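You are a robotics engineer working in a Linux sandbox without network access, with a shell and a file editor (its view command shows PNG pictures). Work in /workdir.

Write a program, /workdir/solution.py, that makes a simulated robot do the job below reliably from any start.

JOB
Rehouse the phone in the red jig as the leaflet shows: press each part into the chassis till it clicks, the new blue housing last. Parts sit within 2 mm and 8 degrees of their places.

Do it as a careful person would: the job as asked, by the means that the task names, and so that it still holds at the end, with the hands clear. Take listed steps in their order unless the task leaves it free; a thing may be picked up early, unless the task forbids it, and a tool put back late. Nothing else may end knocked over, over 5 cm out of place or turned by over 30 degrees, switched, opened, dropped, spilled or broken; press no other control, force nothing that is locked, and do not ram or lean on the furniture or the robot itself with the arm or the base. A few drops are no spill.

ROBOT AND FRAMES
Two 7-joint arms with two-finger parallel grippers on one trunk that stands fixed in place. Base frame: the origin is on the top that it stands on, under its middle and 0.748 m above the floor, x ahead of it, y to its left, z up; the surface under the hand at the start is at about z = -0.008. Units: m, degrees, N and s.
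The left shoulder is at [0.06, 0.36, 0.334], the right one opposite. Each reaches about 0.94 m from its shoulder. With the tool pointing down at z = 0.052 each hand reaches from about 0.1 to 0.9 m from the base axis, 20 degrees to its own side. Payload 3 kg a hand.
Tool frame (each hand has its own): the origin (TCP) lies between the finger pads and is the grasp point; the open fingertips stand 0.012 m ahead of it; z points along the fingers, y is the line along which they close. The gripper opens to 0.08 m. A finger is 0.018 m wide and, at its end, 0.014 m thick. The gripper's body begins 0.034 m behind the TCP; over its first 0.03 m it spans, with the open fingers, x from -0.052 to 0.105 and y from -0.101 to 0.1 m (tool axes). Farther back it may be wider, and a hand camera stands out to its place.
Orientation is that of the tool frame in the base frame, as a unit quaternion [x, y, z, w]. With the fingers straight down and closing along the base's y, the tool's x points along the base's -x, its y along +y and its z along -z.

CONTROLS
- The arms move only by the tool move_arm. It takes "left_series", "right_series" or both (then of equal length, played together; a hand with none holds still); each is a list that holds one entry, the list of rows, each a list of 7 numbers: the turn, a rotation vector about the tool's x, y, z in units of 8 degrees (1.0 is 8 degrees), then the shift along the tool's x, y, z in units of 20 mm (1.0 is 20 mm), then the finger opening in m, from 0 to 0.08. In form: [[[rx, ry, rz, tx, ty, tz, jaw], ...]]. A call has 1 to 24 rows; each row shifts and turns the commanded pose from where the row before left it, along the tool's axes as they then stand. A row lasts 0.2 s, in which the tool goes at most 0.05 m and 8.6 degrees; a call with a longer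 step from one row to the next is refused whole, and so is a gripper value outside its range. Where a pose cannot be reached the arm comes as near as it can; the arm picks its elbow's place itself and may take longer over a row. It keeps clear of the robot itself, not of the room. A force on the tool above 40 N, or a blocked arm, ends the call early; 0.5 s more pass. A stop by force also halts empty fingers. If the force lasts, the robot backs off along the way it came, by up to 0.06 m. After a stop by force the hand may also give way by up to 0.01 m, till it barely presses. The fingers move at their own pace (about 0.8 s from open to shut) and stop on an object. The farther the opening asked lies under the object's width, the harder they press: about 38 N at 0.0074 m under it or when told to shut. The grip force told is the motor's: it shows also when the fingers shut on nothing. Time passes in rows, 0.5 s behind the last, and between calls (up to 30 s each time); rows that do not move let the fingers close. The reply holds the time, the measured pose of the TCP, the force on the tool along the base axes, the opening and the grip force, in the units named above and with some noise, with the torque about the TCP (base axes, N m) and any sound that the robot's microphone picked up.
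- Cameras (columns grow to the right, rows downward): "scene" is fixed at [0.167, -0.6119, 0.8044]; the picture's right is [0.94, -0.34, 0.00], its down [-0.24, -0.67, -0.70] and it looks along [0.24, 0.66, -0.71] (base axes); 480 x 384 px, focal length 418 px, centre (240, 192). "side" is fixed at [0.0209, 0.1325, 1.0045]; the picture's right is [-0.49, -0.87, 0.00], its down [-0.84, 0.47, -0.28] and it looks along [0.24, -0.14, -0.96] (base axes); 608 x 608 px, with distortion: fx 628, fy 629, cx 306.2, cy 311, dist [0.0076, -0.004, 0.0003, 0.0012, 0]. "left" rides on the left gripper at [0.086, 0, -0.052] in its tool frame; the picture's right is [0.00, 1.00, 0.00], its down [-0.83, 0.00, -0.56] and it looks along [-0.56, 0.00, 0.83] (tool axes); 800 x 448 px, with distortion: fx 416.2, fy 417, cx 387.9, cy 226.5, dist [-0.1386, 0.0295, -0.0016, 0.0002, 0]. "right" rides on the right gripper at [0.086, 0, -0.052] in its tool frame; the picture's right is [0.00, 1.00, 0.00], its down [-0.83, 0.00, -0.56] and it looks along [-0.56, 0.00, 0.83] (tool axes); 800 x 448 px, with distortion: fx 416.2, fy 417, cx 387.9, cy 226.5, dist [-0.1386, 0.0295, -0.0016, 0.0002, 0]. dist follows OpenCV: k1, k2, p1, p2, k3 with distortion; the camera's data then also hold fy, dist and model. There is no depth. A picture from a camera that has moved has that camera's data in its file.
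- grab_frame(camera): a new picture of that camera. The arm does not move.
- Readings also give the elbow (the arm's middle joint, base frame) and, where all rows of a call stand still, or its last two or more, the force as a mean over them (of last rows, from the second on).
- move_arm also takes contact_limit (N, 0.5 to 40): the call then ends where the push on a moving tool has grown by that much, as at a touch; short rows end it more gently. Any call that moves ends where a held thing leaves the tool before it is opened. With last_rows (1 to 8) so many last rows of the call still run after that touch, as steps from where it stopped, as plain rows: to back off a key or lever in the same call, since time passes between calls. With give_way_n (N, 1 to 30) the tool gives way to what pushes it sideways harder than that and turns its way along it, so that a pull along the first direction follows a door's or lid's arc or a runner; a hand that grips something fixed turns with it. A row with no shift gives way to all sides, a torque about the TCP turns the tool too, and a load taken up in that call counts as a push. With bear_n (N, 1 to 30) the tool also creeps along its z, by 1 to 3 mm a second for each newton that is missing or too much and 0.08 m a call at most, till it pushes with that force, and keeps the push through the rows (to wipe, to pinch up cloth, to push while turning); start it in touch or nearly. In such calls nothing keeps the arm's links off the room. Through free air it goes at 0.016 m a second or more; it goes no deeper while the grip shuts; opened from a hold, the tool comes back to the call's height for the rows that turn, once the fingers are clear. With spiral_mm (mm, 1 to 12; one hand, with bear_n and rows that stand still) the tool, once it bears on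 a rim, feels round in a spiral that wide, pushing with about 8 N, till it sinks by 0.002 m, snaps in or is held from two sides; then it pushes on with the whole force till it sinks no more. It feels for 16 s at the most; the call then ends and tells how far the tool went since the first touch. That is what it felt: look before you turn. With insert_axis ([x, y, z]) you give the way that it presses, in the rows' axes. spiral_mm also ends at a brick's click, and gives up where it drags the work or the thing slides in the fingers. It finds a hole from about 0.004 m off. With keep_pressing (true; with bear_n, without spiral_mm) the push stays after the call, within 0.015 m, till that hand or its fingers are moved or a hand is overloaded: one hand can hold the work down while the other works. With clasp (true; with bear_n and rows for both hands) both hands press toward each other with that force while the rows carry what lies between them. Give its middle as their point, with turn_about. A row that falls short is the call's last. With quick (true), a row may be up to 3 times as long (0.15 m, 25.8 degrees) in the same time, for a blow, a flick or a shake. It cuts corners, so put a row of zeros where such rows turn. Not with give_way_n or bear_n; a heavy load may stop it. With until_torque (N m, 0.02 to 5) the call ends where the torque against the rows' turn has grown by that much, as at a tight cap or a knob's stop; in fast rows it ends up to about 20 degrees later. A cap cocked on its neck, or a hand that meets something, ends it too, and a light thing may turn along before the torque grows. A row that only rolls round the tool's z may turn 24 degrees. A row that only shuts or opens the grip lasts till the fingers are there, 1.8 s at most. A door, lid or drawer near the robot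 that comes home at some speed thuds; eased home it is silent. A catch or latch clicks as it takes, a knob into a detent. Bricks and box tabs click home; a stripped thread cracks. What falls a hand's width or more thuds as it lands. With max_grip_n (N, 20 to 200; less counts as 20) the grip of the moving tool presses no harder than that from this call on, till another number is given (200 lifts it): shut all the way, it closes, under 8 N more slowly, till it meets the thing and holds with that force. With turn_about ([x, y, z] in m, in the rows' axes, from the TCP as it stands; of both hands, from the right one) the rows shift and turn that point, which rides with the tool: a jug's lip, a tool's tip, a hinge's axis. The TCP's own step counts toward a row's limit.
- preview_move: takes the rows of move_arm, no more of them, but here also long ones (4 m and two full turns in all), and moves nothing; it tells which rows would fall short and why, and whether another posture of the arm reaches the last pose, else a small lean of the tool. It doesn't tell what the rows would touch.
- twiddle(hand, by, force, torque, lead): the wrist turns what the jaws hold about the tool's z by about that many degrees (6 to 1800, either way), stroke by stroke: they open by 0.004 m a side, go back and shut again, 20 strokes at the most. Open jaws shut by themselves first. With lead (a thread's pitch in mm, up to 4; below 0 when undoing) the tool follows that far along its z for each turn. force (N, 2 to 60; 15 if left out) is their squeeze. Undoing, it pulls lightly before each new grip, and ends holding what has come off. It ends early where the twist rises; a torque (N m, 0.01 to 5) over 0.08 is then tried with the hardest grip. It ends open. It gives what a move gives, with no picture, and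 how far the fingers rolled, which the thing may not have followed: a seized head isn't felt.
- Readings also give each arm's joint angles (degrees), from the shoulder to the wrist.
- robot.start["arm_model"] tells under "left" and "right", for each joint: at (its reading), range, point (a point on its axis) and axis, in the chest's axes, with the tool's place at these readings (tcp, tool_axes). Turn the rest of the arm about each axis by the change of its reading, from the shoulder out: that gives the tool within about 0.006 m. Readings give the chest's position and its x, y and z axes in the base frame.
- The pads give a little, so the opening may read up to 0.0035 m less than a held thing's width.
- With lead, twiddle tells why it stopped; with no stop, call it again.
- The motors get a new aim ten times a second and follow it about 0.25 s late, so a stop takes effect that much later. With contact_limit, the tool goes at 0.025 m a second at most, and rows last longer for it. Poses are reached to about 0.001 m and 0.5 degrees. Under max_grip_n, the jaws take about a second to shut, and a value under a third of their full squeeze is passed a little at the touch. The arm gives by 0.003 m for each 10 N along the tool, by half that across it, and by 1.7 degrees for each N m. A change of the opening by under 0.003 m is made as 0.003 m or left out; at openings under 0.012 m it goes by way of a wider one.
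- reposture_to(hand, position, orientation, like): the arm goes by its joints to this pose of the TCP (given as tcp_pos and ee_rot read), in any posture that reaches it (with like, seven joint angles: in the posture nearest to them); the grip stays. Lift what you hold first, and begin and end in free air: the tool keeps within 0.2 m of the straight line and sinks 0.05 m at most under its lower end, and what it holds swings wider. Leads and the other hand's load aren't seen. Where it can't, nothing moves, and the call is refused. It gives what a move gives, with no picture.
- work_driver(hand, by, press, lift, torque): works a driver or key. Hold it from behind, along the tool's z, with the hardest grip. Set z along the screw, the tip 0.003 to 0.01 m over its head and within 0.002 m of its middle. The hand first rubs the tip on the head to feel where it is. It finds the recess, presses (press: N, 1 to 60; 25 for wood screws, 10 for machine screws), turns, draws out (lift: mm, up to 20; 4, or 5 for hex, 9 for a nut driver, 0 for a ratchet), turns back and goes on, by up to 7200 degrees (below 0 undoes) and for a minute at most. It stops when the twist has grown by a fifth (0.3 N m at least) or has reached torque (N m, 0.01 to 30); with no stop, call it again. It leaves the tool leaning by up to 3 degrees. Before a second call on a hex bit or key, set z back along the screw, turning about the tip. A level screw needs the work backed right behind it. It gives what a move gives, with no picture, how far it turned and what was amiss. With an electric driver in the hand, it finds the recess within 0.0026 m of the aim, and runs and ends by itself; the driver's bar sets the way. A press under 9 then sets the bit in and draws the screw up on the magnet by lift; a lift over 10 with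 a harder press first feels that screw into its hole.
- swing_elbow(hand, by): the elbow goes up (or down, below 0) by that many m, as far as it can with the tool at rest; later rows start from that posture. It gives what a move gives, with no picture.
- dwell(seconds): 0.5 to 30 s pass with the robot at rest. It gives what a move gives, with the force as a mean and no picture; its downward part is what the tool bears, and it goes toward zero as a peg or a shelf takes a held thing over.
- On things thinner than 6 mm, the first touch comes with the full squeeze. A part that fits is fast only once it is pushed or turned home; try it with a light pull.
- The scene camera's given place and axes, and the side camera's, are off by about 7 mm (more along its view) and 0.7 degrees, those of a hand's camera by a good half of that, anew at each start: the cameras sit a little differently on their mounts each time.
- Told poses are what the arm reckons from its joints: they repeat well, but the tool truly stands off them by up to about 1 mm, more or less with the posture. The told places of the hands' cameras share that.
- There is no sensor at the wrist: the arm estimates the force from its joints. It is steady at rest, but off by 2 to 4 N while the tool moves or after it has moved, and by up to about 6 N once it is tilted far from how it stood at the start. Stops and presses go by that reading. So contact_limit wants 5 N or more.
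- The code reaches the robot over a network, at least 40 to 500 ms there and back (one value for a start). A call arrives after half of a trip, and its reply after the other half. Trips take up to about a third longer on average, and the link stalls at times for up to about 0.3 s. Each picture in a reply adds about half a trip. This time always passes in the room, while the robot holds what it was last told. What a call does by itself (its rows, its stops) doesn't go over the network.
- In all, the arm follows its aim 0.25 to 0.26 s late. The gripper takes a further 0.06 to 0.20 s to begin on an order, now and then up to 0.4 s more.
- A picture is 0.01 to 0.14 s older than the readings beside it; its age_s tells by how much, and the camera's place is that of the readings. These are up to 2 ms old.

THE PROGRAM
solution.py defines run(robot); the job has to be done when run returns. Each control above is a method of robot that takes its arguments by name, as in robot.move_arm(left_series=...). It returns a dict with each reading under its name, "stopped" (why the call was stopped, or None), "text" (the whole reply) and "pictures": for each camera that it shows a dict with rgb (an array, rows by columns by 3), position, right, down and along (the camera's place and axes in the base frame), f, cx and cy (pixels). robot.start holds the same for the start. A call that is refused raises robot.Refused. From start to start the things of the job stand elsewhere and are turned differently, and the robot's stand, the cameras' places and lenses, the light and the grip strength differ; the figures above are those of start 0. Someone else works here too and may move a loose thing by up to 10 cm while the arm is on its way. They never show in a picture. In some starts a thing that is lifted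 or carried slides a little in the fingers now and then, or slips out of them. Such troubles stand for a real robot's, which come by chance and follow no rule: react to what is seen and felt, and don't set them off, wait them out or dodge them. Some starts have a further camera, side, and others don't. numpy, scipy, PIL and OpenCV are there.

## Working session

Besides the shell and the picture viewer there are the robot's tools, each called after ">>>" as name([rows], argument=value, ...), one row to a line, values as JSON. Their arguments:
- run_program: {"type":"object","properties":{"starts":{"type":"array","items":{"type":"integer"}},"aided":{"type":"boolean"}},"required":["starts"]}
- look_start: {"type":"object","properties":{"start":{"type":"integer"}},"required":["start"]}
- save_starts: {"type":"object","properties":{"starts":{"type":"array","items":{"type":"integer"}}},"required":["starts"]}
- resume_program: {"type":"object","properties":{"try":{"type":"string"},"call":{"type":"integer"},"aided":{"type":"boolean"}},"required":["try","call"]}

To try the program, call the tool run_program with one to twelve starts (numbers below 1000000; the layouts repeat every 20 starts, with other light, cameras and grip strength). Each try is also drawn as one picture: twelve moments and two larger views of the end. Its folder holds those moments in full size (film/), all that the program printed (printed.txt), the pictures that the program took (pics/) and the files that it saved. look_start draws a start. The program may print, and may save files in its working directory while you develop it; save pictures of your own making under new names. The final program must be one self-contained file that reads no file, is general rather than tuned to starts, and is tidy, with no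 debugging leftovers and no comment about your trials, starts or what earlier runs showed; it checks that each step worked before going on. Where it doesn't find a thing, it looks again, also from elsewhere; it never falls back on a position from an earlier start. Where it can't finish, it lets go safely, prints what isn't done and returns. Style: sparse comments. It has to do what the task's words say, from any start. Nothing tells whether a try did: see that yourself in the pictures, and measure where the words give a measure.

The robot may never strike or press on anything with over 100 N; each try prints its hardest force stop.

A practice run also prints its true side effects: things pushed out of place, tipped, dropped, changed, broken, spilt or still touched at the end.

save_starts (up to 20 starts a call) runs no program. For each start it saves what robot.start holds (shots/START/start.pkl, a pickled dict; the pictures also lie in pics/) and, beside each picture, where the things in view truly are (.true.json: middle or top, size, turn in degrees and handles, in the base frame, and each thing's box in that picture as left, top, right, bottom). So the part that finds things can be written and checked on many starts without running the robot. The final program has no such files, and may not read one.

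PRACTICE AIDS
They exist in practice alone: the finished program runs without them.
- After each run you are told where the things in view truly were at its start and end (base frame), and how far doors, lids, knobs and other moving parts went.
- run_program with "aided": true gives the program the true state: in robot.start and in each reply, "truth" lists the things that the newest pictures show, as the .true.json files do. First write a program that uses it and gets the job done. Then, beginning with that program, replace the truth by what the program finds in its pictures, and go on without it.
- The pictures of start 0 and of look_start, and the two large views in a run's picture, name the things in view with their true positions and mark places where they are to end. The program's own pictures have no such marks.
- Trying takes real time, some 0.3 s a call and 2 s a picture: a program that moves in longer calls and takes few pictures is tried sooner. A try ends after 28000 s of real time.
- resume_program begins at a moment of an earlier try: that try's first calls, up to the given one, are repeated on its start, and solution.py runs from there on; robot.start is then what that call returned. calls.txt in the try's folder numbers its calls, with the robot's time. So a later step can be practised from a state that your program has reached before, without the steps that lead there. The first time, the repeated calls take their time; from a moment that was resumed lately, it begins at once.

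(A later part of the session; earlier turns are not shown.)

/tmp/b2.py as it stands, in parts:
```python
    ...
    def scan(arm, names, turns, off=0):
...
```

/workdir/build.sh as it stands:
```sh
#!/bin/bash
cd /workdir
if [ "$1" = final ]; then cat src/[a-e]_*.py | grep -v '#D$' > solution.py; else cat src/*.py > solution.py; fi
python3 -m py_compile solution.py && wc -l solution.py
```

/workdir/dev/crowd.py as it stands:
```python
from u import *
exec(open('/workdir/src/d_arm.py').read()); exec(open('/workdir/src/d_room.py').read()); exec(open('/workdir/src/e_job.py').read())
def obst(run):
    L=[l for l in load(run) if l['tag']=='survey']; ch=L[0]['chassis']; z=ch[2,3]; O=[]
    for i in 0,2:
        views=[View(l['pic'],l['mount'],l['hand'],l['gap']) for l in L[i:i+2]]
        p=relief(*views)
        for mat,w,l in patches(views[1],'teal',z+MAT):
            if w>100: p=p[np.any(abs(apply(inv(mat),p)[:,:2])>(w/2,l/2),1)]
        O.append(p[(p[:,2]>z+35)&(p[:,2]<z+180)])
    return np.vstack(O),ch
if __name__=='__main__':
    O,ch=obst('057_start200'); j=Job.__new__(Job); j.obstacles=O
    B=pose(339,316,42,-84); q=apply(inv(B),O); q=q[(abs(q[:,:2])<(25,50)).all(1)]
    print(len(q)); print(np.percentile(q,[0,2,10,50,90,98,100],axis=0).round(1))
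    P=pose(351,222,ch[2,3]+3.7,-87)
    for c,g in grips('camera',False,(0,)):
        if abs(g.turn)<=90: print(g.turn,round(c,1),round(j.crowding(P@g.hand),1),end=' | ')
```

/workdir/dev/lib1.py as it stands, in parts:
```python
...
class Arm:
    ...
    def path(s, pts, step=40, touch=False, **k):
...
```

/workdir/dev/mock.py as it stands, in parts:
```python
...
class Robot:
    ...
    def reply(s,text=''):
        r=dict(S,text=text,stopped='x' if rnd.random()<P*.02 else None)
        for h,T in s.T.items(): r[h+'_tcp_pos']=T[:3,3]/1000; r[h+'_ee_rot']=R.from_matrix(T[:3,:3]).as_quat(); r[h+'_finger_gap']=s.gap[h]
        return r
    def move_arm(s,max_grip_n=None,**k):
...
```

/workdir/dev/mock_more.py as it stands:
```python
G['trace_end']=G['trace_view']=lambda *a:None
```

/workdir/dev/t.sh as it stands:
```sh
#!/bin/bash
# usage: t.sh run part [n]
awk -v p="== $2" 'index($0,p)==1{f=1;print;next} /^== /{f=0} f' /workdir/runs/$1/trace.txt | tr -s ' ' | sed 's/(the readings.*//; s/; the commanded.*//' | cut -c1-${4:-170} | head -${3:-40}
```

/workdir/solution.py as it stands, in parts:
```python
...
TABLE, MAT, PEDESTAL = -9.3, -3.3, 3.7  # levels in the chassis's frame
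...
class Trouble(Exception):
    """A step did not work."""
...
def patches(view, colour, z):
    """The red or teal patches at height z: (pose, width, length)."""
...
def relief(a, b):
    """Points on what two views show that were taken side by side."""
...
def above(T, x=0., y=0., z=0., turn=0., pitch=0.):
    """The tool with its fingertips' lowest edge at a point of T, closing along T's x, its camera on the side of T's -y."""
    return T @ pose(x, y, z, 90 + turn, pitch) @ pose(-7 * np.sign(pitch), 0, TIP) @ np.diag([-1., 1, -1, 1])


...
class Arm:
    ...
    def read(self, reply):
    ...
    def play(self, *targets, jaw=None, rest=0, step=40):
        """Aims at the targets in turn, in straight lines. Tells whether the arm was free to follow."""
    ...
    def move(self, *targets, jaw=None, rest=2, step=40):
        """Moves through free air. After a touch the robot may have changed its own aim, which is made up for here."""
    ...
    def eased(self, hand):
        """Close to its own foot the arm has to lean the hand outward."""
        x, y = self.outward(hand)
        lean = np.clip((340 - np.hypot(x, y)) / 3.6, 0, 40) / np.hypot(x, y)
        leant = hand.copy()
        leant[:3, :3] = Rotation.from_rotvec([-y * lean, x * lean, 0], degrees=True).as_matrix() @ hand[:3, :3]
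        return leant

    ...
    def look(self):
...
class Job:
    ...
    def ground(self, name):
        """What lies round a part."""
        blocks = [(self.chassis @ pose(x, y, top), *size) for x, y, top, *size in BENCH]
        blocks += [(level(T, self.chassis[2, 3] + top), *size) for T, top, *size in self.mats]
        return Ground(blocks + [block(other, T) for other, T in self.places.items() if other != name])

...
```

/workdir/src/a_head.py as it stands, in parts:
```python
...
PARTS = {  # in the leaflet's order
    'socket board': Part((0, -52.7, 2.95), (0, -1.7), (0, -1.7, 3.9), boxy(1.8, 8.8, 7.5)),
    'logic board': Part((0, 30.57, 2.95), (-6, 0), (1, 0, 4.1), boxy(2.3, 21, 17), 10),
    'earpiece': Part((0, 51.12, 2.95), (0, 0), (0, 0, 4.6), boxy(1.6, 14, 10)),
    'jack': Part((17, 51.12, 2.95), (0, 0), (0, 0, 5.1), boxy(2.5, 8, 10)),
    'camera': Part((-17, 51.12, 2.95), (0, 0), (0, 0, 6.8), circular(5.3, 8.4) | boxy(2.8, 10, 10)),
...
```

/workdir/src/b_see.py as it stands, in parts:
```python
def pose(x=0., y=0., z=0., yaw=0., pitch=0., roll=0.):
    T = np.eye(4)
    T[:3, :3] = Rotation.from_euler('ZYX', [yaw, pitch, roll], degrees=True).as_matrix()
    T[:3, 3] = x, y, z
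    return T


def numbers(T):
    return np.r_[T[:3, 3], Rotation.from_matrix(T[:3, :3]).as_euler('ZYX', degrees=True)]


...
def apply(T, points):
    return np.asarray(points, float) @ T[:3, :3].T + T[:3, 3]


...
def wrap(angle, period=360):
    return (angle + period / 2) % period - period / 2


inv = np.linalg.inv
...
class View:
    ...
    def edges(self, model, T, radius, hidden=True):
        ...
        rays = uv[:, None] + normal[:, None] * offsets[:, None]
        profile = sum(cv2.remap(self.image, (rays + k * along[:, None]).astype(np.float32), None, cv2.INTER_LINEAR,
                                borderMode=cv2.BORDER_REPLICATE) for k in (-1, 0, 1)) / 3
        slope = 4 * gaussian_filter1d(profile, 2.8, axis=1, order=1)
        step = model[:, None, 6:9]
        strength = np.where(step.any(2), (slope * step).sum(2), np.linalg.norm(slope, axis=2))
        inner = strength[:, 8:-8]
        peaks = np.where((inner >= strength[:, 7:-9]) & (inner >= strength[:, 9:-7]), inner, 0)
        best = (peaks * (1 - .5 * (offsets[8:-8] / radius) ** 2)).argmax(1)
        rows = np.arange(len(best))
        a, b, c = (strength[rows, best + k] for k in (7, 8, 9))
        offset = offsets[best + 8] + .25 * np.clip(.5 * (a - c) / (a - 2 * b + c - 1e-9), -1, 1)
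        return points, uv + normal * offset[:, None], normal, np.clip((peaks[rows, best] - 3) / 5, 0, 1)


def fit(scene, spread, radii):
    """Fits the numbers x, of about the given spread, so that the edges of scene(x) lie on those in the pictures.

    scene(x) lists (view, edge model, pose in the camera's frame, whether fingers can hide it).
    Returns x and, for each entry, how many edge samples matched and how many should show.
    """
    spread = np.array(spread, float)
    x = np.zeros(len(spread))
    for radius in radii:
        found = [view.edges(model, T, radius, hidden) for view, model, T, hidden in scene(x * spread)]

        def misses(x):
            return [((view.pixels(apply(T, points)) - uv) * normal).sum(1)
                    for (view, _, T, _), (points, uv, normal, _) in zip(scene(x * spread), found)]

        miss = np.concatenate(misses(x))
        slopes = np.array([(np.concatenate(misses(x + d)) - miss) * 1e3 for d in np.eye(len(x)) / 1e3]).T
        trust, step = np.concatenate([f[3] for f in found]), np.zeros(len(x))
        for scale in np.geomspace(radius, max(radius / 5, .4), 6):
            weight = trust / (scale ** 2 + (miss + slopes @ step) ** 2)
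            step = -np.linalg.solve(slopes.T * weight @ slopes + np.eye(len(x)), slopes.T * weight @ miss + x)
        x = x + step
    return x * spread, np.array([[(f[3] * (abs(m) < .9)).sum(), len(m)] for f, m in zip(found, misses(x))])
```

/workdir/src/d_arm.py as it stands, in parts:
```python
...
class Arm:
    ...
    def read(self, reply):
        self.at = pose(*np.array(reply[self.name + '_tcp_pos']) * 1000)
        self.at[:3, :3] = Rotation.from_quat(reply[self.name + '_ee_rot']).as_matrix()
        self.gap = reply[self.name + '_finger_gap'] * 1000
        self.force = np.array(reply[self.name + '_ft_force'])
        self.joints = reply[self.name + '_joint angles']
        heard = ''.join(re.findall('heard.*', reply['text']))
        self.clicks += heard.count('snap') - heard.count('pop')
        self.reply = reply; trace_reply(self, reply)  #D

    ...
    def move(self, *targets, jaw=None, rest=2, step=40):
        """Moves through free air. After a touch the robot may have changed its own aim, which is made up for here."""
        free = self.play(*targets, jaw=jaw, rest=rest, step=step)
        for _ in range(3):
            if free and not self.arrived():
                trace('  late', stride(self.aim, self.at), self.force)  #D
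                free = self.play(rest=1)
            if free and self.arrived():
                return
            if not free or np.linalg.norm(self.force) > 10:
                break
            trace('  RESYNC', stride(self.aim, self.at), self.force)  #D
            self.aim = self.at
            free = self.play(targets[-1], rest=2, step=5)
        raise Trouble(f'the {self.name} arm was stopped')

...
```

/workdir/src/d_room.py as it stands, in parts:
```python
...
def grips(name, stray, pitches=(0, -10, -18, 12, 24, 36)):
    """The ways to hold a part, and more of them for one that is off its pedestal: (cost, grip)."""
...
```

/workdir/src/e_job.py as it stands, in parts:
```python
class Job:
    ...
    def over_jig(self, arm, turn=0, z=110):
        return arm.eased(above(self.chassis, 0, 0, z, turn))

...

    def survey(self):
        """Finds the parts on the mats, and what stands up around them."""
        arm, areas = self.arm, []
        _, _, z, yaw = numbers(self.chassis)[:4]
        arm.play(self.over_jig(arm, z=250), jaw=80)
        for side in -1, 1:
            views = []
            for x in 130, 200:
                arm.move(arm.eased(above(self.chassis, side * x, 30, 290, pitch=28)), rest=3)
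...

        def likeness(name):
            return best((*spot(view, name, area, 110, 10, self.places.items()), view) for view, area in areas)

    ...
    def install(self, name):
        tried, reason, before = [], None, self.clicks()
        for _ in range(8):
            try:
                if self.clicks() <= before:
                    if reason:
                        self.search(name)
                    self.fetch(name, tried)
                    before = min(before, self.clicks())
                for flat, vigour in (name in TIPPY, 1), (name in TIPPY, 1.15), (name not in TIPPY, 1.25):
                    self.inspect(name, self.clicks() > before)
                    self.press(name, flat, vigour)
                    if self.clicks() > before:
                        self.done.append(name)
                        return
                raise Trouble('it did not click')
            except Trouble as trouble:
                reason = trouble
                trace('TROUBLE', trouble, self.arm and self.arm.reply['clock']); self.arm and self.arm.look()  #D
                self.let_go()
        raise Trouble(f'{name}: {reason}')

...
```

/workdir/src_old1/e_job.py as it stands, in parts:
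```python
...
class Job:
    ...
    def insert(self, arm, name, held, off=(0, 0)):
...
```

```bash
cd /workdir && cat > /tmp/c2.py <<'E'
import sys; sys.path.insert(0,'/workdir/dev')
from crowd import *
O,ch=obst('057_start204')
g=[g for c,g in grips('socket board',False,(-18,)) if g.turn==90][0]
hand=ch@pose(*PARTS['socket board'].seat)@g.hand
x,y,z=apply(inv(hand),O).T
depth = np.max([np.min([x - back, front - x, side - abs(y), -start - z], 0) for back, front, side, start in ((-30, 30, 108, 28), (0, 110, 60, 28), (-58, 58, 58, 80))], 0)
print((depth>0).sum()); print(np.percentile(O[depth>0],[0,10,50,90,100],axis=0).round(), np.percentile(np.c_[x,y,z][depth>0],[0,50,100],axis=0).round())
E
python3 /tmp/c2.py; dev/t.sh 057_start204 socket 30 130 | grep -v settle
```

```text
179
[[ 66. -27.  85.]
 [ 69. -25.  88.]
 [ 72. -22.  97.]
 [ 74.  23. 106.]
 [ 75.  25. 107.]] [[ -20.   91. -100.]
 [  20.   95.  -89.]
 [  28.  102.  -64.]]
== socket board 31.8
 choose right 90 pitch -18 [-6.7 -1.7 4. ] 16.3 crowd 0.0 11.0 after 22 ['r0/24/-3=hlgeB:33']
 >> 58.4 ['right hand out of reach, approached as far as the arm can: row 1'] [ 0.4 -0.3 0.6]
 elbow [23.7, -31.1, 39.6, 142.4, 21.3, 64.2, 51.6] [45.7, -25.2, 19.7, 143.1, 9.3, 61.2, 61.5]
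calib [-2.59 -0.44 1.31 0.33 0.51 0.07] [222.31 18.28 0.64 -92.32] [1. 1. 0.99 0.44 0.41 0.99]
 chassis [-0.16 0.01 -0.01 0.03] 0.95
 view 0.72 [ 0.59 1.31 0. -3.25] 0.77
 sight [ 65.72 214.23 4.52 -101.12] 0.79 z over jig 3.89
 grip gap 6.8 [0.7 0. 1.4] [-0.59 0.52 -0.34]
 held [ 0.04 -0.78 -0.1 0.01] 0.73
 down [ 0.21 0.07 1.83 -0.08 0.16 -0.17] [-0.2 -1.6 1.1]
 chassis [ 0.05 -0.32 -0. -0.22] 0.91
 inspect [ 0.37 -0.05 0. 0.1 ] 0.78
 >> 111.6 ['heard: snap'] [-0.7 -0.8 0.3]
 press (0, 4) 1
```

```bash
cd /workdir && python3 - <<'E'
p='/workdir/src/e_job.py'; s=open(p).read()
a=s.index("    def survey(self):"); b=s.index("        def likeness(name):")
s=s[:a]+'''    def scan(self, side):
        """Finds the mat on one side of the jig, and what stands up around it. Returns where to seek parts: (view, pose)."""
        _, _, z, yaw = numbers(self.chassis)[:4]
        for y in 30, 0, 60:
            views = []
            for x in 130, 200:
                self.arm.move(self.arm.eased(above(self.chassis, side * x, y, 290, pitch=28)), rest=3)
                views.append(self.arm.look())
            mats = [patch for patch in patches(views[1], 'teal', z + MAT) if patch[1] > 100]
            if mats:
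                break
        points, areas = relief(*views), []
        for mat, width, length in mats:
            points = points[np.any(abs(apply(inv(mat), points)[:, :2]) > (width / 2, length / 2), 1)]
            areas += [(view, pose(*mat[:2, 3], z + PEDESTAL, yaw + wrap(numbers(mat)[3] - yaw, 90))) for view in views]
            if side * (inv(self.chassis) @ mat)[0, 3] > 0:
                self.mats.append((mat, MAT, width, length))
        self.obstacles = np.vstack([self.obstacles, points[(points[:, 2] > z + 35) & (points[:, 2] < z + 180)]])
        return areas

    def survey(self):
        """Finds the parts on the mats."""
        self.arm.play(self.over_jig(self.arm, z=250), jaw=80)
        areas = self.scan(-1) + self.scan(1)
        self.arm.move(self.over_jig(self.arm, z=280))
        if not areas:
            raise Trouble('the mats are not to be seen')

'''+s[b:]
open(p,'w').write(s)
p='/workdir/src/b_see.py'; s=open(p).read()
old=s[s.index("        best = (peaks"):s.index("def fit(")]
s=s.replace(old,old.replace("best","chosen"))
open(p,'w').write(s)
E
sed -i "s/l\['tag'\]=='survey'/l['tag'] in ('survey','scan')/" dev/crowd.py
./build.sh final; awk 'length>130{print FILENAME": "FNR": "length}' solution.py; grep -n -E 'trace|#D|\.reply|\.why|failed' solution.py
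python3 - <<'E'
import ast,re
s=open('/workdir/solution.py').read(); t=ast.parse(s)
names=set()
for n in ast.walk(t):
    if isinstance(n,(ast.FunctionDef,ast.ClassDef)): names.add(n.name)
    if isinstance(n,ast.Name) and isinstance(n.ctx,ast.Store): names.add(n.id)
    if isinstance(n,ast.Attribute) and isinstance(n.ctx,ast.Store): names.add(n.attr)
    if isinstance(n,ast.alias): names.add(n.asname or n.name)
print('once:',[n for n in names if len(re.findall(r'\b'+n+r'\b',s))<2])
for f in ast.walk(t):
    if isinstance(f,ast.FunctionDef):
        st={n.id for n in ast.walk(f) if isinstance(n,ast.Name) and isinstance(n.ctx,ast.Store)}|{a.arg for a in f.args.args}
        ld={n.id for n in ast.walk(f) if isinstance(n,ast.Name) and isinstance(n.ctx,ast.Load)}
        u=st-ld-{'_','self'}
        if u: print(f.name,u)
E
./build.sh; python3 dev/mock.py 1 2>&1 | tail -8
```

```text
1065 solution.py
solution.py: 658: 131
855:        """Chooses a grip with room for the fingers, and unlike those that failed."""
once: ['run']
1118 solution.py
not run: sight 3 raise Trouble('it is not where it was')
not run: reach_down 1 raise Trouble('the fingers did not get down to it')
not run: pick 1 raise Trouble('the fingers missed it')
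not run: swivel 5 held = self.pick(name, grip)
not run: carry 3 if arm.gap > grip.width - 4:
not run: fetch 2 self.swivel(name, grip)
not run: install 1 raise Trouble('it did not click')
not run: work 1 self.press(other, other in TIPPY)
```

```bash
cd /workdir && python3 - <<'E'
def edit(p,*pairs):
    s=open(p).read()
    for a,b in pairs:
        assert a in s,a
        s=s.replace(a,b)
    open(p,'w').write(s)
edit('/workdir/src/d_arm.py',
 ("        self.joints = reply[self.name + '_joint angles']\n","        self.joints, self.stopped = reply[self.name + '_joint angles'], reply.get('stopped')\n"),
 ("raise Trouble(f'the {self.name} arm was stopped')","raise Trouble(self.stopped or f'the {self.name} arm fell short')"))
edit('/workdir/src/e_job.py',
 ("                reason = trouble\n","                reason = trouble\n                print(f'The {name} is not in yet: {reason}')\n"))
E
./build.sh final; sed -n 658p solution.py
```

```text
1066 solution.py
    ways = {angle: [t for t in touches if ground.depth(place @ t[1].hand, fingers) < 0] for angle in np.radians(range(0, 360, 15))}
```

```bash
cd /workdir && python3 - <<'E'
p='/workdir/src/d_room.py'; s=open(p).read()
a="    ways = {angle: [t for t in touches if ground.depth(place @ t[1].hand, fingers) < 0] for angle in np.radians(range(0, 360, 15))}\n"
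b="    ways = dict.fromkeys(np.radians(range(0, 360, 15)), [t for t in touches if ground.depth(place @ t[1].hand, fingers) < 0])\n"
assert a in s; open(p,'w').write(s.replace(a,b))
E
./build.sh; python3 dev/mock.py 1 2>&1 | grep -v '^not run' | tail -4 | cut -c1-200; ./build.sh final; cp solution.py final_a.py
```

```text
1119 solution.py
The loudspeaker is not in yet: there is no room to grip it
The shield is not in yet: there is no room to grip it
The phone is rehoused.
Stopped (the red jig is not to be seen). Not in place: socket board, logic board, earpiece, jack, camera, motor, loudspeaker, link strip, battery, shield, housing
1066 solution.py
```

>>> run_program(starts=[201,202,206,208,214,215,216,217,218,219,220,229])

```text
start 201: the program ran to its end; ended at 605 s after 479 calls; force stops 0; side effects: none; picture: runs/058_start201/film.png
truly, at the start (base frame, m): blue logic board middle [0.287, -0.114, 0.011], turned -66.0 degrees; green socket board middle [0.304, 0.208, 0.011], turned -99.0 degrees; square camera middle [0.417, 0.211, 0.013], turned -101.0 degrees; gold earpiece middle [0.407, 0.162, 0.012], turned -103.0 degrees; white headphone jack middle [0.397, 0.113, 0.012], turned -98.0 degrees; round vibration motor middle [0.363, 0.222, 0.011], turned -100.0 degrees; long loudspeaker middle [0.353, 0.172, 0.012], turned -102.0 degrees; orange link strip middle [0.315, 0.125, 0.011], turned -104.0 degrees; black board shield middle [0.233, -0.141, 0.012], turned -61.0 degrees; small phone battery middle [0.172, -0.171, 0.012], turned -63.0 degrees; new blue housing middle [0.268, -0.228, 0.014], turned -65.0 degrees; phone leaflet middle [0.592, 0.02, 0.129], turned -86.0 degrees; blue charging board middle [0.349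, 0.328, 0.039], turned -85.0 degrees; small parts mat middle [0.353, 0.172, 0.003], turned -101.0 degrees; large parts mat middle [0.248, -0.187, 0.007], turned -63.0 degrees; silver torch lens middle [0.291, 0.324, 0.014], turned -85.0 degrees
truly, at the end (base frame, m): blue logic board middle [0.325, 0.016, 0.011], turned -85.0 degrees; green socket board middle [0.242, 0.009, 0.011], turned -85.0 degrees; square camera middle [0.344, 0.035, 0.012], turned -85.0 degrees; gold earpiece middle [0.345, 0.018, 0.011], turned -85.0 degrees; white headphone jack middle [0.347, 0.001, 0.011], turned -85.0 degrees; round vibration motor middle [0.253, 0.03, 0.011], turned -111.0 degrees; long loudspeaker middle [0.254, 0.01, 0.011], turned -85.0 degrees; orange link strip middle [0.281, -0.009, 0.011], turned -85.0 degrees; black board shield middle [0.325, 0.016, 0.012], turned -85.0 degrees; small phone battery middle [0.285, 0.018, 0.012], turned -85.0 degrees; new blue housing middle [0.294, 0.013, 0.013], turned -85.0 degrees; white sleeve middle [0.369, 0.466, 0.026], turned -85.0 degrees; blue charging board middle [0.349, 0.328, 0.039], turned -85.0 degrees; power bank leaflet middle [0.521, 0.651, 0.129], turned -85.0 degrees; black top panel middle [0.279, 0.458, 0.001], turned -85.0 degrees; silver torch lens middle [0.291, 0.324, 0.014], turned -85.0 degrees
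The phone is rehoused.

start 202: the program ran to its end; ended at 622 s after 483 calls; force stops 0; side effects: none; picture: runs/058_start202/film.png
truly, at the start (base frame, m): blue logic board middle [0.306, -0.059, 0.008], turned -80.0 degrees; green socket board middle [0.167, 0.231, 0.008], turned -90.0 degrees; square camera middle [0.277, 0.252, 0.009], turned -92.0 degrees; gold earpiece middle [0.276, 0.202, 0.008], turned -94.0 degrees; white headphone jack middle [0.274, 0.152, 0.008], turned -89.0 degrees; round vibration motor middle [0.222, 0.254, 0.008], turned -91.0 degrees; long loudspeaker middle [0.221, 0.204, 0.008], turned -93.0 degrees; orange link strip middle [0.191, 0.151, 0.008], turned -95.0 degrees; black board shield middle [0.248, -0.073, 0.008], turned -75.0 degrees; small phone battery middle [0.18, -0.089, 0.009], turned -77.0 degrees; new blue housing middle [0.262, -0.166, 0.01], turned -79.0 degrees; phone leaflet middle [0.537, 0.08, 0.125], turned -71.0 degrees; blue charging board middle [0.352, 0.367, 0.035], turned -88.0 degrees; white sleeve middle [0.379, 0.504, 0.023], turned -88.0 degrees; silver torch lens middle [0.294, 0.367, 0.01], turned -88.0 degrees; power bank leaflet middle [0.542, 0.681, 0.125], turned -88.0 degrees
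truly, at the end (base frame, m): blue logic board middle [0.309, 0.058, 0.007], turned -88.0 degrees; green socket board middle [0.226, 0.055, 0.007], turned -89.0 degrees; square camera middle [0.329, 0.075, 0.009], turned -89.0 degrees; gold earpiece middle [0.33, 0.058, 0.008], turned -88.0 degrees; white headphone jack middle [0.33, 0.041, 0.008], turned -88.0 degrees; round vibration motor middle [0.238, 0.076, 0.007], turned -87.0 degrees; long loudspeaker middle [0.239, 0.055, 0.008], turned -88.0 degrees; orange link strip middle [0.264, 0.035, 0.007], turned -88.0 degrees; black board shield middle [0.309, 0.058, 0.009], turned -89.0 degrees; small phone battery middle [0.27, 0.062, 0.008], turned -88.0 degrees; new blue housing middle [0.279, 0.057, 0.01], turned -88.0 degrees; white sleeve middle [0.379, 0.504, 0.023], turned -88.0 degrees; blue charging board middle [0.352, 0.367, 0.035], turned -88.0 degrees; black top panel middle [0.289, 0.501, -0.003], turned -88.0 degrees; silver torch lens middle [0.294, 0.367, 0.01], turned -88.0 degrees; blue port bung middle [0.253, 0.389, 0.01], turned -88.0 degrees
The phone is rehoused.

start 206: the program ran to its end; ended at 672 s after 463 calls; force stops 1, the hardest at 40 N; side effects: none; picture: runs/058_start206/film.png
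truly, at the start (base frame, m): blue logic board middle [0.294, -0.215, 0.015], turned -96.0 degrees; green socket board middle [0.234, 0.116, 0.015], turned -89.0 degrees; square camera middle [0.344, 0.139, 0.016], turned -91.0 degrees; gold earpiece middle [0.343, 0.089, 0.015], turned -93.0 degrees; white headphone jack middle [0.342, 0.039, 0.016], turned -88.0 degrees; round vibration motor middle [0.289, 0.14, 0.015], turned -90.0 degrees; long loudspeaker middle [0.288, 0.09, 0.015], turned -92.0 degrees; orange link strip middle [0.259, 0.036, 0.015], turned -94.0 degrees; black board shield middle [0.234, -0.212, 0.015], turned -91.0 degrees; small phone battery middle [0.165, -0.207, 0.016], turned -93.0 degrees; new blue housing middle [0.221, -0.305, 0.017], turned -95.0 degrees; phone leaflet middle [0.503, -0.169, 0.133], turned -88.0 degrees; blue charging board middle [0.34, 0.231, 0.042], turned -96.0 degrees; small parts mat middle [0.288, 0.09, 0.006], turned -91.0 degrees; large parts mat middle [0.223, -0.259, 0.01], turned -93.0 degrees; stripped phone chassis middle [0.227, -0.068, 0.013], turned -96.0 degrees
truly, at the end (base frame, m): blue logic board middle [0.258, -0.07, 0.014], turned -96.0 degrees; green socket board middle [0.175, -0.062, 0.015], turned -96.0 degrees; square camera middle [0.28, -0.055, 0.016], turned -95.0 degrees; gold earpiece middle [0.278, -0.072, 0.015], turned -96.0 degrees; white headphone jack middle [0.277, -0.089, 0.015], turned -95.0 degrees; round vibration motor middle [0.19, -0.043, 0.015], turned -93.0 degrees; long loudspeaker middle [0.188, -0.064, 0.015], turned -95.0 degrees; orange link strip middle [0.211, -0.087, 0.014], turned -96.0 degrees; black board shield middle [0.258, -0.07, 0.016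], turned -96.0 degrees; small phone battery middle [0.219, -0.061, 0.015], turned -96.0 degrees; new blue housing middle [0.227, -0.067, 0.017], turned -96.0 degrees; white sleeve middle [0.385, 0.363, 0.03], turned -96.0 degrees; power bank leaflet middle [0.569, 0.517, 0.133], turned -96.0 degrees; blue charging board middle [0.34, 0.231, 0.042], turned -96.0 degrees; black top panel middle [0.295, 0.372, 0.004], turned -96.0 degrees; silver torch lens middle [0.282, 0.238, 0.018], turned -96.0 degrees
The phone is rehoused.

start 208: the program ran to its end; ended at 376 s after 261 calls; force stops 0; side effects: none; picture: runs/058_start208/film.png
truly, at the start (base frame, m): blue logic board middle [0.307, -0.077, 0.012], turned -100.0 degrees; green socket board middle [0.252, 0.233, 0.012], turned -99.0 degrees; square camera middle [0.365, 0.237, 0.013], turned -101.0 degrees; gold earpiece middle [0.355, 0.187, 0.012], turned -103.0 degrees; white headphone jack middle [0.345, 0.138, 0.012], turned -98.0 degrees; round vibration motor middle [0.311, 0.247, 0.012], turned -100.0 degrees; long loudspeaker middle [0.301, 0.198, 0.012], turned -102.0 degrees; orange link strip middle [0.263, 0.15, 0.012], turned -104.0 degrees; black board shield middle [0.247, -0.069, 0.012], turned -95.0 degrees; small phone battery middle [0.179, -0.061, 0.012], turned -97.0 degrees; new blue housing middle [0.227, -0.162, 0.014], turned -99.0 degrees; blue charging board middle [0.398, 0.349, 0.039], turned -91.0 degrees; phone leaflet middle [0.519, -0.059, 0.129], turned -89.0 degrees; white sleeve middle [0.432, 0.484, 0.027], turned -91.0 degrees; silver torch lens middle [0.34, 0.352, 0.014], turned -91.0 degrees; peg holder middle [0.33, 0.352, 0.005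], turned -91.0 degrees
truly, at the end (base frame, m): blue logic board middle [0.306, -0.077, 0.012], turned -100.0 degrees; green socket board middle [0.259, 0.042, 0.011], turned -91.0 degrees; square camera middle [0.365, 0.237, 0.013], turned -101.0 degrees; gold earpiece middle [0.355, 0.187, 0.012], turned -103.0 degrees; white headphone jack middle [0.345, 0.138, 0.012], turned -98.0 degrees; round vibration motor middle [0.311, 0.247, 0.012], turned -100.0 degrees; long loudspeaker middle [0.301, 0.198, 0.012], turned -102.0 degrees; orange link strip middle [0.263, 0.15, 0.012], turned -104.0 degrees; black board shield middle [0.247, -0.069, 0.012], turned -95.0 degrees; small phone battery middle [0.179, -0.061, 0.012], turned -97.0 degrees; new blue housing middle [0.227, -0.162, 0.014], turned -99.0 degrees; white sleeve middle [0.432, 0.484, 0.027], turned -91.0 degrees; blue charging board middle [0.398, 0.349, 0.039], turned -91.0 degrees; black top panel middle [0.342, 0.486, 0.001], turned -91.0 degrees; blue port bung middle [0.301, 0.375, 0.014], turned -91.0 degrees; silver torch lens middle [0.34, 0.352, 0.014], turned -91.0 degrees
The logic board is not in yet: the fingers missed it
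The logic board is not in yet: the fingers missed it
The logic board is not in yet: the fingers missed it
The logic board is not in yet: the fingers missed it
The logic board is not in yet: the fingers missed it
The logic board is not in yet: the fingers missed it
The logic board is not in yet: the fingers missed it
The logic board is not in yet: the fingers missed it
Stopped (logic board: the fingers missed it). Not in place: logic board, earpiece, jack, camera, motor, loudspeaker, link strip, battery, shield, housing

start 214: the program ran to its end; ended at 649 s after 551 calls; force stops 2, the hardest at 40 N; side effects: none; picture: runs/058_start214/film.png
truly, at the start (base frame, m): blue logic board middle [0.265, -0.194, 0.008], turned -128.0 degrees; green socket board middle [0.183, 0.176, 0.008], turned -98.0 degrees; square camera middle [0.295, 0.182, 0.009], turned -100.0 degrees; gold earpiece middle [0.287, 0.133, 0.008], turned -102.0 degrees; white headphone jack middle [0.278, 0.083, 0.008], turned -97.0 degrees; round vibration motor middle [0.241, 0.191, 0.008], turned -99.0 degrees; long loudspeaker middle [0.233, 0.142, 0.008], turned -101.0 degrees; orange link strip middle [0.196, 0.094, 0.008], turned -103.0 degrees; black board shield middle [0.216, -0.159, 0.008], turned -123.0 degrees; small phone battery middle [0.159, -0.12, 0.008], turned -125.0 degrees; new blue housing middle [0.155, -0.232, 0.01], turned -127.0 degrees; phone leaflet middle [0.505, -0.035, 0.125], turned -108.0 degrees; blue charging board middle [0.384, 0.275, 0.035], turned -96.0 degrees; white sleeve middle [0.43, 0.407, 0.023], turned -96.0 degrees; silver torch lens middle [0.327, 0.283, 0.01], turned -96.0 degrees; large parts mat middle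 [0.181, -0.194, 0.003], turned -125.0 degrees
truly, at the end (base frame, m): blue logic board middle [0.298, -0.026, 0.007], turned -96.0 degrees; green socket board middle [0.216, -0.017, 0.007], turned -96.0 degrees; square camera middle [0.32, -0.011, 0.009], turned -96.0 degrees; gold earpiece middle [0.319, -0.028, 0.007], turned -96.0 degrees; white headphone jack middle [0.317, -0.045, 0.008], turned -97.0 degrees; round vibration motor middle [0.23, 0.003, 0.007], turned -94.0 degrees; long loudspeaker middle [0.228, -0.018, 0.008], turned -96.0 degrees; orange link strip middle [0.251, -0.041, 0.007], turned -96.0 degrees; black board shield middle [0.298, -0.026, 0.009], turned -97.0 degrees; small phone battery middle [0.26, -0.016, 0.008], turned -96.0 degrees; new blue housing middle [0.268, -0.022, 0.009], turned -96.0 degrees; white sleeve middle [0.43, 0.407, 0.023], turned -96.0 degrees; blue charging board middle [0.384, 0.275, 0.035], turned -96.0 degrees; black top panel middle [0.341, 0.416, -0.003], turned -96.0 degrees; power bank base middle [0.359, 0.586, 0.02], turned -96.0 degrees; power bank leaflet middle [0.617, 0.559, 0.125], turned -96.0 degrees
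The phone is rehoused.

start 215: the program ran to its end; ended at 559 s after 420 calls; force stops 0; side effects: none; picture: runs/058_start215/film.png
truly, at the start (base frame, m): blue logic board middle [0.372, -0.201, 0.013], turned -116.0 degrees; green socket board middle [0.194, 0.17, 0.013], turned -88.0 degrees; square camera middle [0.304, 0.194, 0.015], turned -90.0 degrees; gold earpiece middle [0.304, 0.144, 0.014], turned -92.0 degrees; white headphone jack middle [0.303, 0.094, 0.014], turned -87.0 degrees; round vibration motor middle [0.249, 0.195, 0.013], turned -89.0 degrees; long loudspeaker middle [0.249, 0.145, 0.014], turned -91.0 degrees; orange link strip middle [0.22, 0.091, 0.013], turned -93.0 degrees; black board shield middle [0.316, -0.178, 0.014], turned -111.0 degrees; small phone battery middle [0.253, -0.151, 0.014], turned -113.0 degrees; new blue housing middle [0.273, -0.262, 0.015], turned -115.0 degrees; phone leaflet middle [0.599, 0.062, 0.131], turned -80.0 degrees; large parts mat middle [0.291, -0.219, 0.008], turned -113.0 degrees; blue charging board middle [0.375, 0.309, 0.04], turned -86.0 degrees; stripped phone chassis middle [0.314, -0.005, 0.011], turned -86.0 degrees; silver torch lens middle [0.317, 0.306, 0.016], turned -86.0 degrees
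truly, at the end (base frame, m): blue logic board middle [0.344, -0.002, 0.013], turned -86.0 degrees; green socket board middle [0.261, -0.008, 0.013], turned -85.0 degrees; square camera middle [0.363, 0.016, 0.014], turned -86.0 degrees; gold earpiece middle [0.364, -0.001, 0.013], turned -87.0 degrees; white headphone jack middle [0.365, -0.018, 0.013], turned -86.0 degrees; round vibration motor middle [0.272, 0.013, 0.013], turned -88.0 degrees; long loudspeaker middle [0.274, -0.008, 0.013], turned -86.0 degrees; orange link strip middle [0.3, -0.026, 0.013], turned -86.0 degrees; black board shield middle [0.344, -0.002, 0.014], turned -86.0 degrees; small phone battery middle [0.304, 0.001, 0.014], turned -86.0 degrees; new blue housing middle [0.313, -0.004, 0.015], turned -86.0 degrees; white sleeve middle [0.397, 0.446, 0.028], turned -86.0 degrees; blue charging board middle [0.375, 0.309, 0.04], turned -86.0 degrees; power bank leaflet middle [0.554, 0.628, 0.131], turned -86.0 degrees; black top panel middle [0.308, 0.44, 0.003], turned -86.0 degrees; power bank base middle [0.296, 0.61, 0.025], turned -86.0 degrees
The phone is rehoused.

start 216: the program ran to its end; ended at 596 s after 453 calls; force stops 0; side effects: none; picture: runs/058_start216/film.png
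truly, at the start (base frame, m): blue logic board middle [0.287, -0.15, 0.007], turned -81.0 degrees; green socket board middle [0.236, 0.18, 0.007], turned -84.0 degrees; square camera middle [0.344, 0.213, 0.008], turned -86.0 degrees; gold earpiece middle [0.348, 0.163, 0.007], turned -88.0 degrees; white headphone jack middle [0.352, 0.113, 0.007], turned -83.0 degrees; round vibration motor middle [0.289, 0.209, 0.007], turned -85.0 degrees; long loudspeaker middle [0.293, 0.159, 0.007], turned -87.0 degrees; orange link strip middle [0.269, 0.103, 0.007], turned -89.0 degrees; black board shield middle [0.229, -0.163, 0.007], turned -76.0 degrees; small phone battery middle [0.161, -0.178, 0.007], turned -78.0 degrees; new blue housing middle [0.241, -0.257, 0.009], turned -80.0 degrees; phone leaflet middle [0.572, -0.073, 0.124], turned -94.0 degrees; blue charging board middle [0.375, 0.316, 0.034], turned -90.0 degrees; small parts mat middle [0.293, 0.159, -0.002], turned -86.0 degrees; silver torch lens middle [0.317, 0.317, 0.009], turned -90.0 degrees; peg holder middle [0.307, 0.317, 0.0], turned -90.0 degrees
truly, at the end (base frame, m): blue logic board middle [0.325, 0.007, 0.006], turned -90.0 degrees; green socket board middle [0.242, 0.007, 0.006], turned -90.0 degrees; square camera middle [0.345, 0.025, 0.008], turned -92.0 degrees; gold earpiece middle [0.345, 0.008, 0.006], turned -89.0 degrees; white headphone jack middle [0.345, -0.009, 0.007], turned -89.0 degrees; round vibration motor middle [0.254, 0.028, 0.006], turned -89.0 degrees; long loudspeaker middle [0.254, 0.007, 0.007], turned -90.0 degrees; orange link strip middle [0.279, -0.014, 0.006], turned -90.0 degrees; black board shield middle [0.325, 0.007, 0.008], turned -89.0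 degrees; new blue housing middle [0.294, 0.007, 0.008], turned -90.0 degrees; white sleeve middle [0.406, 0.452, 0.022], turned -90.0 degrees; blue charging board middle [0.375, 0.316, 0.034], turned -90.0 degrees; black top panel middle [0.316, 0.451, -0.004], turned -90.0 degrees; power bank leaflet middle [0.574, 0.624, 0.124], turned -90.0 degrees; power bank base middle [0.315, 0.622, 0.019], turned -90.0 degrees; silver torch lens middle [0.317, 0.317, 0.009], turned -90.0 degrees
The phone is rehoused.

start 217: the program ran to its end; ended at 495 s after 417 calls; force stops 0; side effects: none; picture: runs/058_start217/film.png
truly, at the start (base frame, m): blue logic board middle [0.357, -0.126, 0.014], turned -93.0 degrees; green socket board middle [0.275, 0.215, 0.014], turned -100.0 degrees; square camera middle [0.388, 0.216, 0.016], turned -102.0 degrees; gold earpiece middle [0.378, 0.167, 0.014], turned -104.0 degrees; white headphone jack middle [0.367, 0.118, 0.015], turned -99.0 degrees; round vibration motor middle [0.334, 0.228, 0.014], turned -101.0 degrees; long loudspeaker middle [0.324, 0.179, 0.015], turned -103.0 degrees; orange link strip middle [0.285, 0.132, 0.014], turned -105.0 degrees; black board shield middle [0.297, -0.125, 0.014], turned -88.0 degrees; small phone battery middle [0.228, -0.125, 0.015], turned -90.0 degrees; new blue housing middle [0.288, -0.219, 0.016], turned -92.0 degrees; blue charging board middle [0.423, 0.331, 0.041], turned -94.0 degrees; phone leaflet middle [0.526, 0.0, 0.132], turned -91.0 degrees; silver torch lens middle [0.365, 0.337, 0.017], turned -94.0 degrees; white sleeve middle [0.465, 0.464, 0.029], turned -94.0 degrees; peg holder middle [0.355, 0.338, 0.007], turned -94.0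 degrees
truly, at the end (base frame, m): blue logic board middle [0.347, 0.028, 0.014], turned -94.0 degrees; green socket board middle [0.264, 0.034, 0.014], turned -94.0 degrees; square camera middle [0.369, 0.043, 0.015], turned -94.0 degrees; gold earpiece middle [0.367, 0.026, 0.014], turned -94.0 degrees; white headphone jack middle [0.366, 0.009, 0.014], turned -95.0 degrees; round vibration motor middle [0.278, 0.053, 0.014], turned -94.0 degrees; long loudspeaker middle [0.277, 0.032, 0.014], turned -94.0 degrees; orange link strip middle [0.3, 0.01, 0.014], turned -94.0 degrees; black board shield middle [0.347, 0.028, 0.015], turned -94.0 degrees; small phone battery middle [0.308, 0.036, 0.014], turned -94.0 degrees; new blue housing middle [0.316, 0.03, 0.016], turned -94.0 degrees; white sleeve middle [0.465, 0.464, 0.029], turned -94.0 degrees; blue charging board middle [0.423, 0.331, 0.041], turned -94.0 degrees; black top panel middle [0.375, 0.471, 0.004], turned -94.0 degrees; blue port bung middle [0.327, 0.363, 0.017], turned -94.0 degrees; power bank base middle [0.388, 0.641, 0.026], turned -94.0 degrees
The phone is rehoused.

start 218: the program ran to its end; ended at 595 s after 465 calls; force stops 2, the hardest at 40 N; side effects: none; picture: runs/058_start218/film.png
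truly, at the start (base frame, m): blue logic board middle [0.296, -0.175, 0.014], turned -106.0 degrees; green socket board middle [0.211, 0.154, 0.014], turned -103.0 degrees; square camera middle [0.324, 0.15, 0.015], turned -105.0 degrees; gold earpiece middle [0.312, 0.102, 0.014], turned -107.0 degrees; white headphone jack middle [0.299, 0.054, 0.014], turned -102.0 degrees; round vibration motor middle [0.271, 0.164, 0.014], turned -104.0 degrees; long loudspeaker middle [0.258, 0.116, 0.014], turned -106.0 degrees; orange link strip middle [0.218, 0.071, 0.014], turned -108.0 degrees; black board shield middle [0.238, -0.161, 0.014], turned -101.0 degrees; small phone battery middle [0.171, -0.145, 0.015], turned -103.0 degrees; new blue housing middle [0.208, -0.251, 0.016], turned -105.0 degrees; phone leaflet middle [0.57, -0.129, 0.131], turned -79.0 degrees; blue charging board middle [0.382, 0.268, 0.041], turned -90.0 degrees; large parts mat middle [0.219, -0.206, 0.009], turned -103.0 degrees
truly, at the end (base frame, m): blue logic board middle [0.33, -0.04, 0.013], turned -90.0 degrees; green socket board middle [0.247, -0.04, 0.013], turned -90.0 degrees; square camera middle [0.351, -0.023, 0.015], turned -90.0 degrees; gold earpiece middle [0.351, -0.04, 0.014], turned -90.0 degrees; white headphone jack middle [0.351, -0.057, 0.014], turned -90.0 degrees; round vibration motor middle [0.26, -0.02, 0.013], turned -96.0 degrees; long loudspeaker middle [0.26, -0.041, 0.014], turned -90.0 degrees; orange link strip middle [0.285, -0.061, 0.013], turned -89.0 degrees; black board shield middle [0.33, -0.04, 0.015], turned -90.0 degrees; small phone battery middle [0.291, -0.035, 0.014], turned -90.0 degrees; new blue housing middle [0.3, -0.04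, 0.016], turned -90.0 degrees; white sleeve middle [0.413, 0.404, 0.029], turned -90.0 degrees; power bank leaflet middle [0.581, 0.576, 0.131], turned -90.0 degrees; blue charging board middle [0.382, 0.268, 0.041], turned -90.0 degrees; black top panel middle [0.323, 0.404, 0.003], turned -90.0 degrees; power bank base middle [0.323, 0.575, 0.026], turned -90.0 degrees
The phone is rehoused.

start 219: the program ran to its end; ended at 563 s after 424 calls; force stops 3, the hardest at 68 N; side effects: none; picture: runs/058_start219/film.png
truly, at the start (base frame, m): blue logic board middle [0.301, -0.561, 0.007], turned -106.0 degrees; green socket board middle [0.164, -0.221, 0.007], turned -88.0 degrees; square camera middle [0.274, -0.196, 0.009], turned -90.0 degrees; gold earpiece middle [0.274, -0.246, 0.007], turned -92.0 degrees; white headphone jack middle [0.274, -0.296, 0.008], turned -87.0 degrees; round vibration motor middle [0.219, -0.196, 0.007], turned -89.0 degrees; long loudspeaker middle [0.219, -0.246, 0.008], turned -91.0 degrees; orange link strip middle [0.192, -0.3, 0.007], turned -93.0 degrees; black board shield middle [0.243, -0.548, 0.008], turned -101.0 degrees; small phone battery middle [0.176, -0.532, 0.008], turned -103.0 degrees; new blue housing middle [0.214, -0.637, 0.009], turned -105.0 degrees; phone leaflet middle [0.533, -0.522, 0.125], turned -83.0 degrees; stripped phone chassis middle [0.306, -0.401, 0.005], turned -86.0 degrees; large parts mat middle [0.224, -0.593, 0.002], turned -103.0 degrees; blue charging board middle [0.366, -0.087, 0.034], turned -86.0 degrees; power bank leaflet middle [0.543, 0.234, 0.125], turned -86.0 degrees
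truly, at the end (base frame, m): blue logic board middle [0.336, -0.399, 0.007], turned -86.0 degrees; green socket board middle [0.253, -0.405, 0.007], turned -86.0 degrees; square camera middle [0.355, -0.381, 0.008], turned -87.0 degrees; gold earpiece middle [0.357, -0.398, 0.007], turned -86.0 degrees; white headphone jack middle [0.358, -0.415, 0.007], turned -87.0 degrees; round vibration motor middle [0.264, -0.384, 0.007], turned -84.0 degrees; long loudspeaker middle [0.266, -0.405, 0.007], turned -86.0 degrees; orange link strip middle [0.292, -0.423, 0.007], turned -85.0 degrees; black board shield middle [0.336, -0.399, 0.008], turned -86.0 degrees; small phone battery middle [0.296, -0.396, 0.007], turned -86.0 degrees; new blue housing middle [0.306, -0.401, 0.009], turned -86.0 degrees; green cell middle [0.335, 0.395, 0.033], turned 55.0 degrees; green cell middle [0.338, 0.346, 0.033], turned -117.0 degrees; green cell middle [0.286, 0.391, 0.033], turned 8.0 degrees; green cell middle [0.289, 0.342, 0.033], turned -164.0 degrees; power bank leaflet middle [0.543, 0.234, 0.125], turned -86.0 degrees
The phone is rehoused.

start 220: the program ran to its end; ended at 392 s after 252 calls; force stops 0; side effects: none; picture: runs/058_start220/film.png
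truly, at the start (base frame, m): blue logic board middle [0.3, -0.16, 0.014], turned -104.0 degrees; green socket board middle [0.242, 0.191, 0.014], turned -85.0 degrees; square camera middle [0.351, 0.222, 0.015], turned -87.0 degrees; gold earpiece middle [0.353, 0.172, 0.014], turned -89.0 degrees; white headphone jack middle [0.356, 0.122, 0.014], turned -84.0 degrees; round vibration motor middle [0.296, 0.219, 0.014], turned -86.0 degrees; long loudspeaker middle [0.299, 0.169, 0.014], turned -88.0 degrees; orange link strip middle [0.273, 0.113, 0.014], turned -90.0 degrees; black board shield middle [0.241, -0.149, 0.014], turned -99.0 degrees; small phone battery middle [0.174, -0.136, 0.015], turned -101.0 degrees; new blue housing middle [0.216, -0.24, 0.016], turned -103.0 degrees; phone leaflet middle [0.529, 0.156, 0.131], turned -80.0 degrees; blue charging board middle [0.339, 0.316, 0.041], turned -84.0 degrees; stripped phone chassis middle [0.287, 0.001, 0.011], turned -84.0 degrees; silver torch lens middle [0.281, 0.312, 0.016], turned -84.0 degrees; large parts mat middle [0.225, -0.195, 0.009], turned -101.0 degrees
truly, at the end (base frame, m): blue logic board middle [0.3, -0.16, 0.014], turned -104.0 degrees; green socket board middle [0.242, 0.191, 0.014], turned -85.0 degrees; square camera middle [0.351, 0.222, 0.015], turned -87.0 degrees; gold earpiece middle [0.353, 0.172, 0.014], turned -89.0 degrees; white headphone jack middle [0.356, 0.122, 0.014], turned -84.0 degrees; round vibration motor middle [0.296, 0.219, 0.014], turned -86.0 degrees; long loudspeaker middle [0.299, 0.169, 0.014], turned -88.0 degrees; orange link strip middle [0.273, 0.113, 0.014], turned -90.0 degrees; black board shield middle [0.241, -0.149, 0.014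], turned -99.0 degrees; small phone battery middle [0.174, -0.136, 0.015], turned -101.0 degrees; new blue housing middle [0.216, -0.24, 0.016], turned -103.0 degrees; white sleeve middle [0.357, 0.455, 0.029], turned -84.0 degrees; blue charging board middle [0.339, 0.316, 0.041], turned -84.0 degrees; power bank leaflet middle [0.508, 0.641, 0.131], turned -84.0 degrees; black top panel middle [0.267, 0.446, 0.003], turned -84.0 degrees; silver torch lens middle [0.281, 0.312, 0.016], turned -84.0 degrees
The socket board is not in yet: the fingers missed it
The socket board is not in yet: the fingers missed it
The socket board is not in yet: the fingers missed it
The socket board is not in yet: the fingers missed it
The socket board is not in yet: the fingers missed it
The socket board is not in yet: the fingers missed it
The socket board is not in yet: the fingers missed it
The socket board is not in yet: the fingers missed it
Stopped (socket board: the fingers missed it). Not in place: socket board, logic board, earpiece, jack, camera, motor, loudspeaker, link strip, battery, shield, housing

start 229: the program ran to its end; ended at 626 s after 442 calls; force stops 0; side effects: none; picture: runs/058_start229/film.png
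truly, at the start (base frame, m): blue logic board middle [0.312, -0.115, 0.011], turned -114.0 degrees; green socket board middle [0.235, 0.222, 0.011], turned -74.0 degrees; square camera middle [0.335, 0.274, 0.013], turned -76.0 degrees; gold earpiece middle [0.347, 0.225, 0.012], turned -78.0 degrees; white headphone jack middle [0.36, 0.177, 0.012], turned -73.0 degrees; round vibration motor middle [0.282, 0.26, 0.011], turned -75.0 degrees; long loudspeaker middle [0.294, 0.212, 0.012], turned -77.0 degrees; orange link strip middle [0.281, 0.152, 0.011], turned -79.0 degrees; black board shield middle [0.256, -0.094, 0.012], turned -109.0 degrees; small phone battery middle [0.191, -0.07, 0.012], turned -111.0 degrees; new blue housing middle [0.215, -0.179, 0.013], turned -113.0 degrees; phone leaflet middle [0.557, -0.022, 0.129], turned -79.0 degrees; blue charging board middle [0.341, 0.361, 0.038], turned -87.0 degrees; white sleeve middle [0.365, 0.498, 0.026], turned -87.0 degrees; large parts mat middle [0.231, -0.136, 0.006], turned -111.0 degrees; silver torch lens middle [0.283, 0.359, 0.014], turned -87.0 degrees
truly, at the end (base frame, m): blue logic board middle [0.306, 0.05, 0.011], turned -86.0 degrees; green socket board middle [0.223, 0.045, 0.011], turned -87.0 degrees; square camera middle [0.325, 0.069, 0.012], turned -86.0 degrees; gold earpiece middle [0.326, 0.052, 0.011], turned -87.0 degrees; white headphone jack middle [0.328, 0.035, 0.011], turned -87.0 degrees; round vibration motor middle [0.234, 0.067, 0.011], turned -86.0 degrees; long loudspeaker middle [0.236, 0.046, 0.011], turned -86.0 degrees; orange link strip middle [0.262, 0.027, 0.011], turned -86.0 degrees; black board shield middle [0.306, 0.05, 0.012], turned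 -86.0 degrees; small phone battery middle [0.266, 0.054, 0.012], turned -86.0 degrees; new blue housing middle [0.276, 0.048, 0.013], turned -86.0 degrees; white sleeve middle [0.365, 0.498, 0.026], turned -87.0 degrees; blue charging board middle [0.341, 0.361, 0.038], turned -87.0 degrees; black top panel middle [0.275, 0.493, 0.001], turned -87.0 degrees; power bank leaflet middle [0.524, 0.679, 0.129], turned -87.0 degrees; silver torch lens middle [0.283, 0.359, 0.014], turned -87.0 degrees
The phone is rehoused.
```

```bash
cd /workdir && sed -n '42,66p' runs/058_start220/calls.txt | tr '\n' ';'; echo; ls runs/058_start220/pics | grep png | tr '\n' ' ' | cut -c1-500; echo; ls runs/058_start220/film
```

```text
42 79.3 s move_arm;43 80.4 s move_arm;44 83.0 s move_arm;45 83.2 s preview_move;46 84.7 s move_arm;47 87.3 s move_arm;48 87.5 s grab_frame;49 89.8 s move_arm;50 90.0 s grab_frame;51 93.7 s move_arm;52 94.0 s preview_move;53 95.7 s move_arm;54 96.1 s grab_frame;55 98.0 s move_arm;56 100.3 s move_arm;57 100.5 s grab_frame;58 102.5 s move_arm;59 102.7 s grab_frame;60 104.2 s move_arm;61 105.1 s move_arm;62 106.6 s move_arm;63 107.8 s move_arm;64 108.7 s move_arm;65 109.6 s move_arm;66 110.5 s move_arm;
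000_left.png 000_right.png 000_scene.png 000_side.png 009_left.png 012_left.png 015_left.png 018_left.png 020_left.png 023_left.png 035_right.png 037_right.png 040_right.png 043_right.png 046_right.png 060_right.png 063_right.png 068_right.png 071_right.png 074_right.png 090_right.png 093_right.png 097_right.png 101_right.png 103_right.png 115_right.png 117_right.png 126_right.png 129_right.png 132_right.png 145_right.png 147_right.png 156_right.png 160_right.png 162_right.png 175_right.png 178_

00_0s.png
01_17s.png
02_53s.png
03_72s.png
04_96s.png
05_116s.png
06_149s.png
07_180s.png
08_224s.png
09_274s.png
10_348s.png
11_392s.png
```

```bash
cd /workdir && sed -n '26,44p' runs/058_start220/calls.txt | tr '\n' ';'; cat > solution.py <<'E'
def run(robot):
    k = lambda r: (r['clock'], r['right_finger_gap'], r['right_gripper_force'], r['right_tcp_pos'], r['right_ft_force'])
    print(k(robot.start))
    for _ in range(4):
        r = robot.move_arm(right_series=[[[0,0,0,0,0,0,.0008]]], max_grip_n=20); print(k(r), r['stopped'])
E
```

```text
26 59.9 s move_arm;27 60.2 s grab_frame;28 63.0 s move_arm;29 63.2 s grab_frame;30 65.0 s move_arm;31 65.2 s grab_frame;32 67.1 s move_arm;33 69.4 s move_arm;34 69.6 s grab_frame;35 71.6 s move_arm;36 71.8 s grab_frame;37 73.3 s move_arm;38 74.3 s move_arm;39 75.8 s move_arm;40 76.8 s move_arm;41 77.8 s move_arm;42 79.3 s move_arm;43 80.4 s move_arm;44 83.0 s move_arm;
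```

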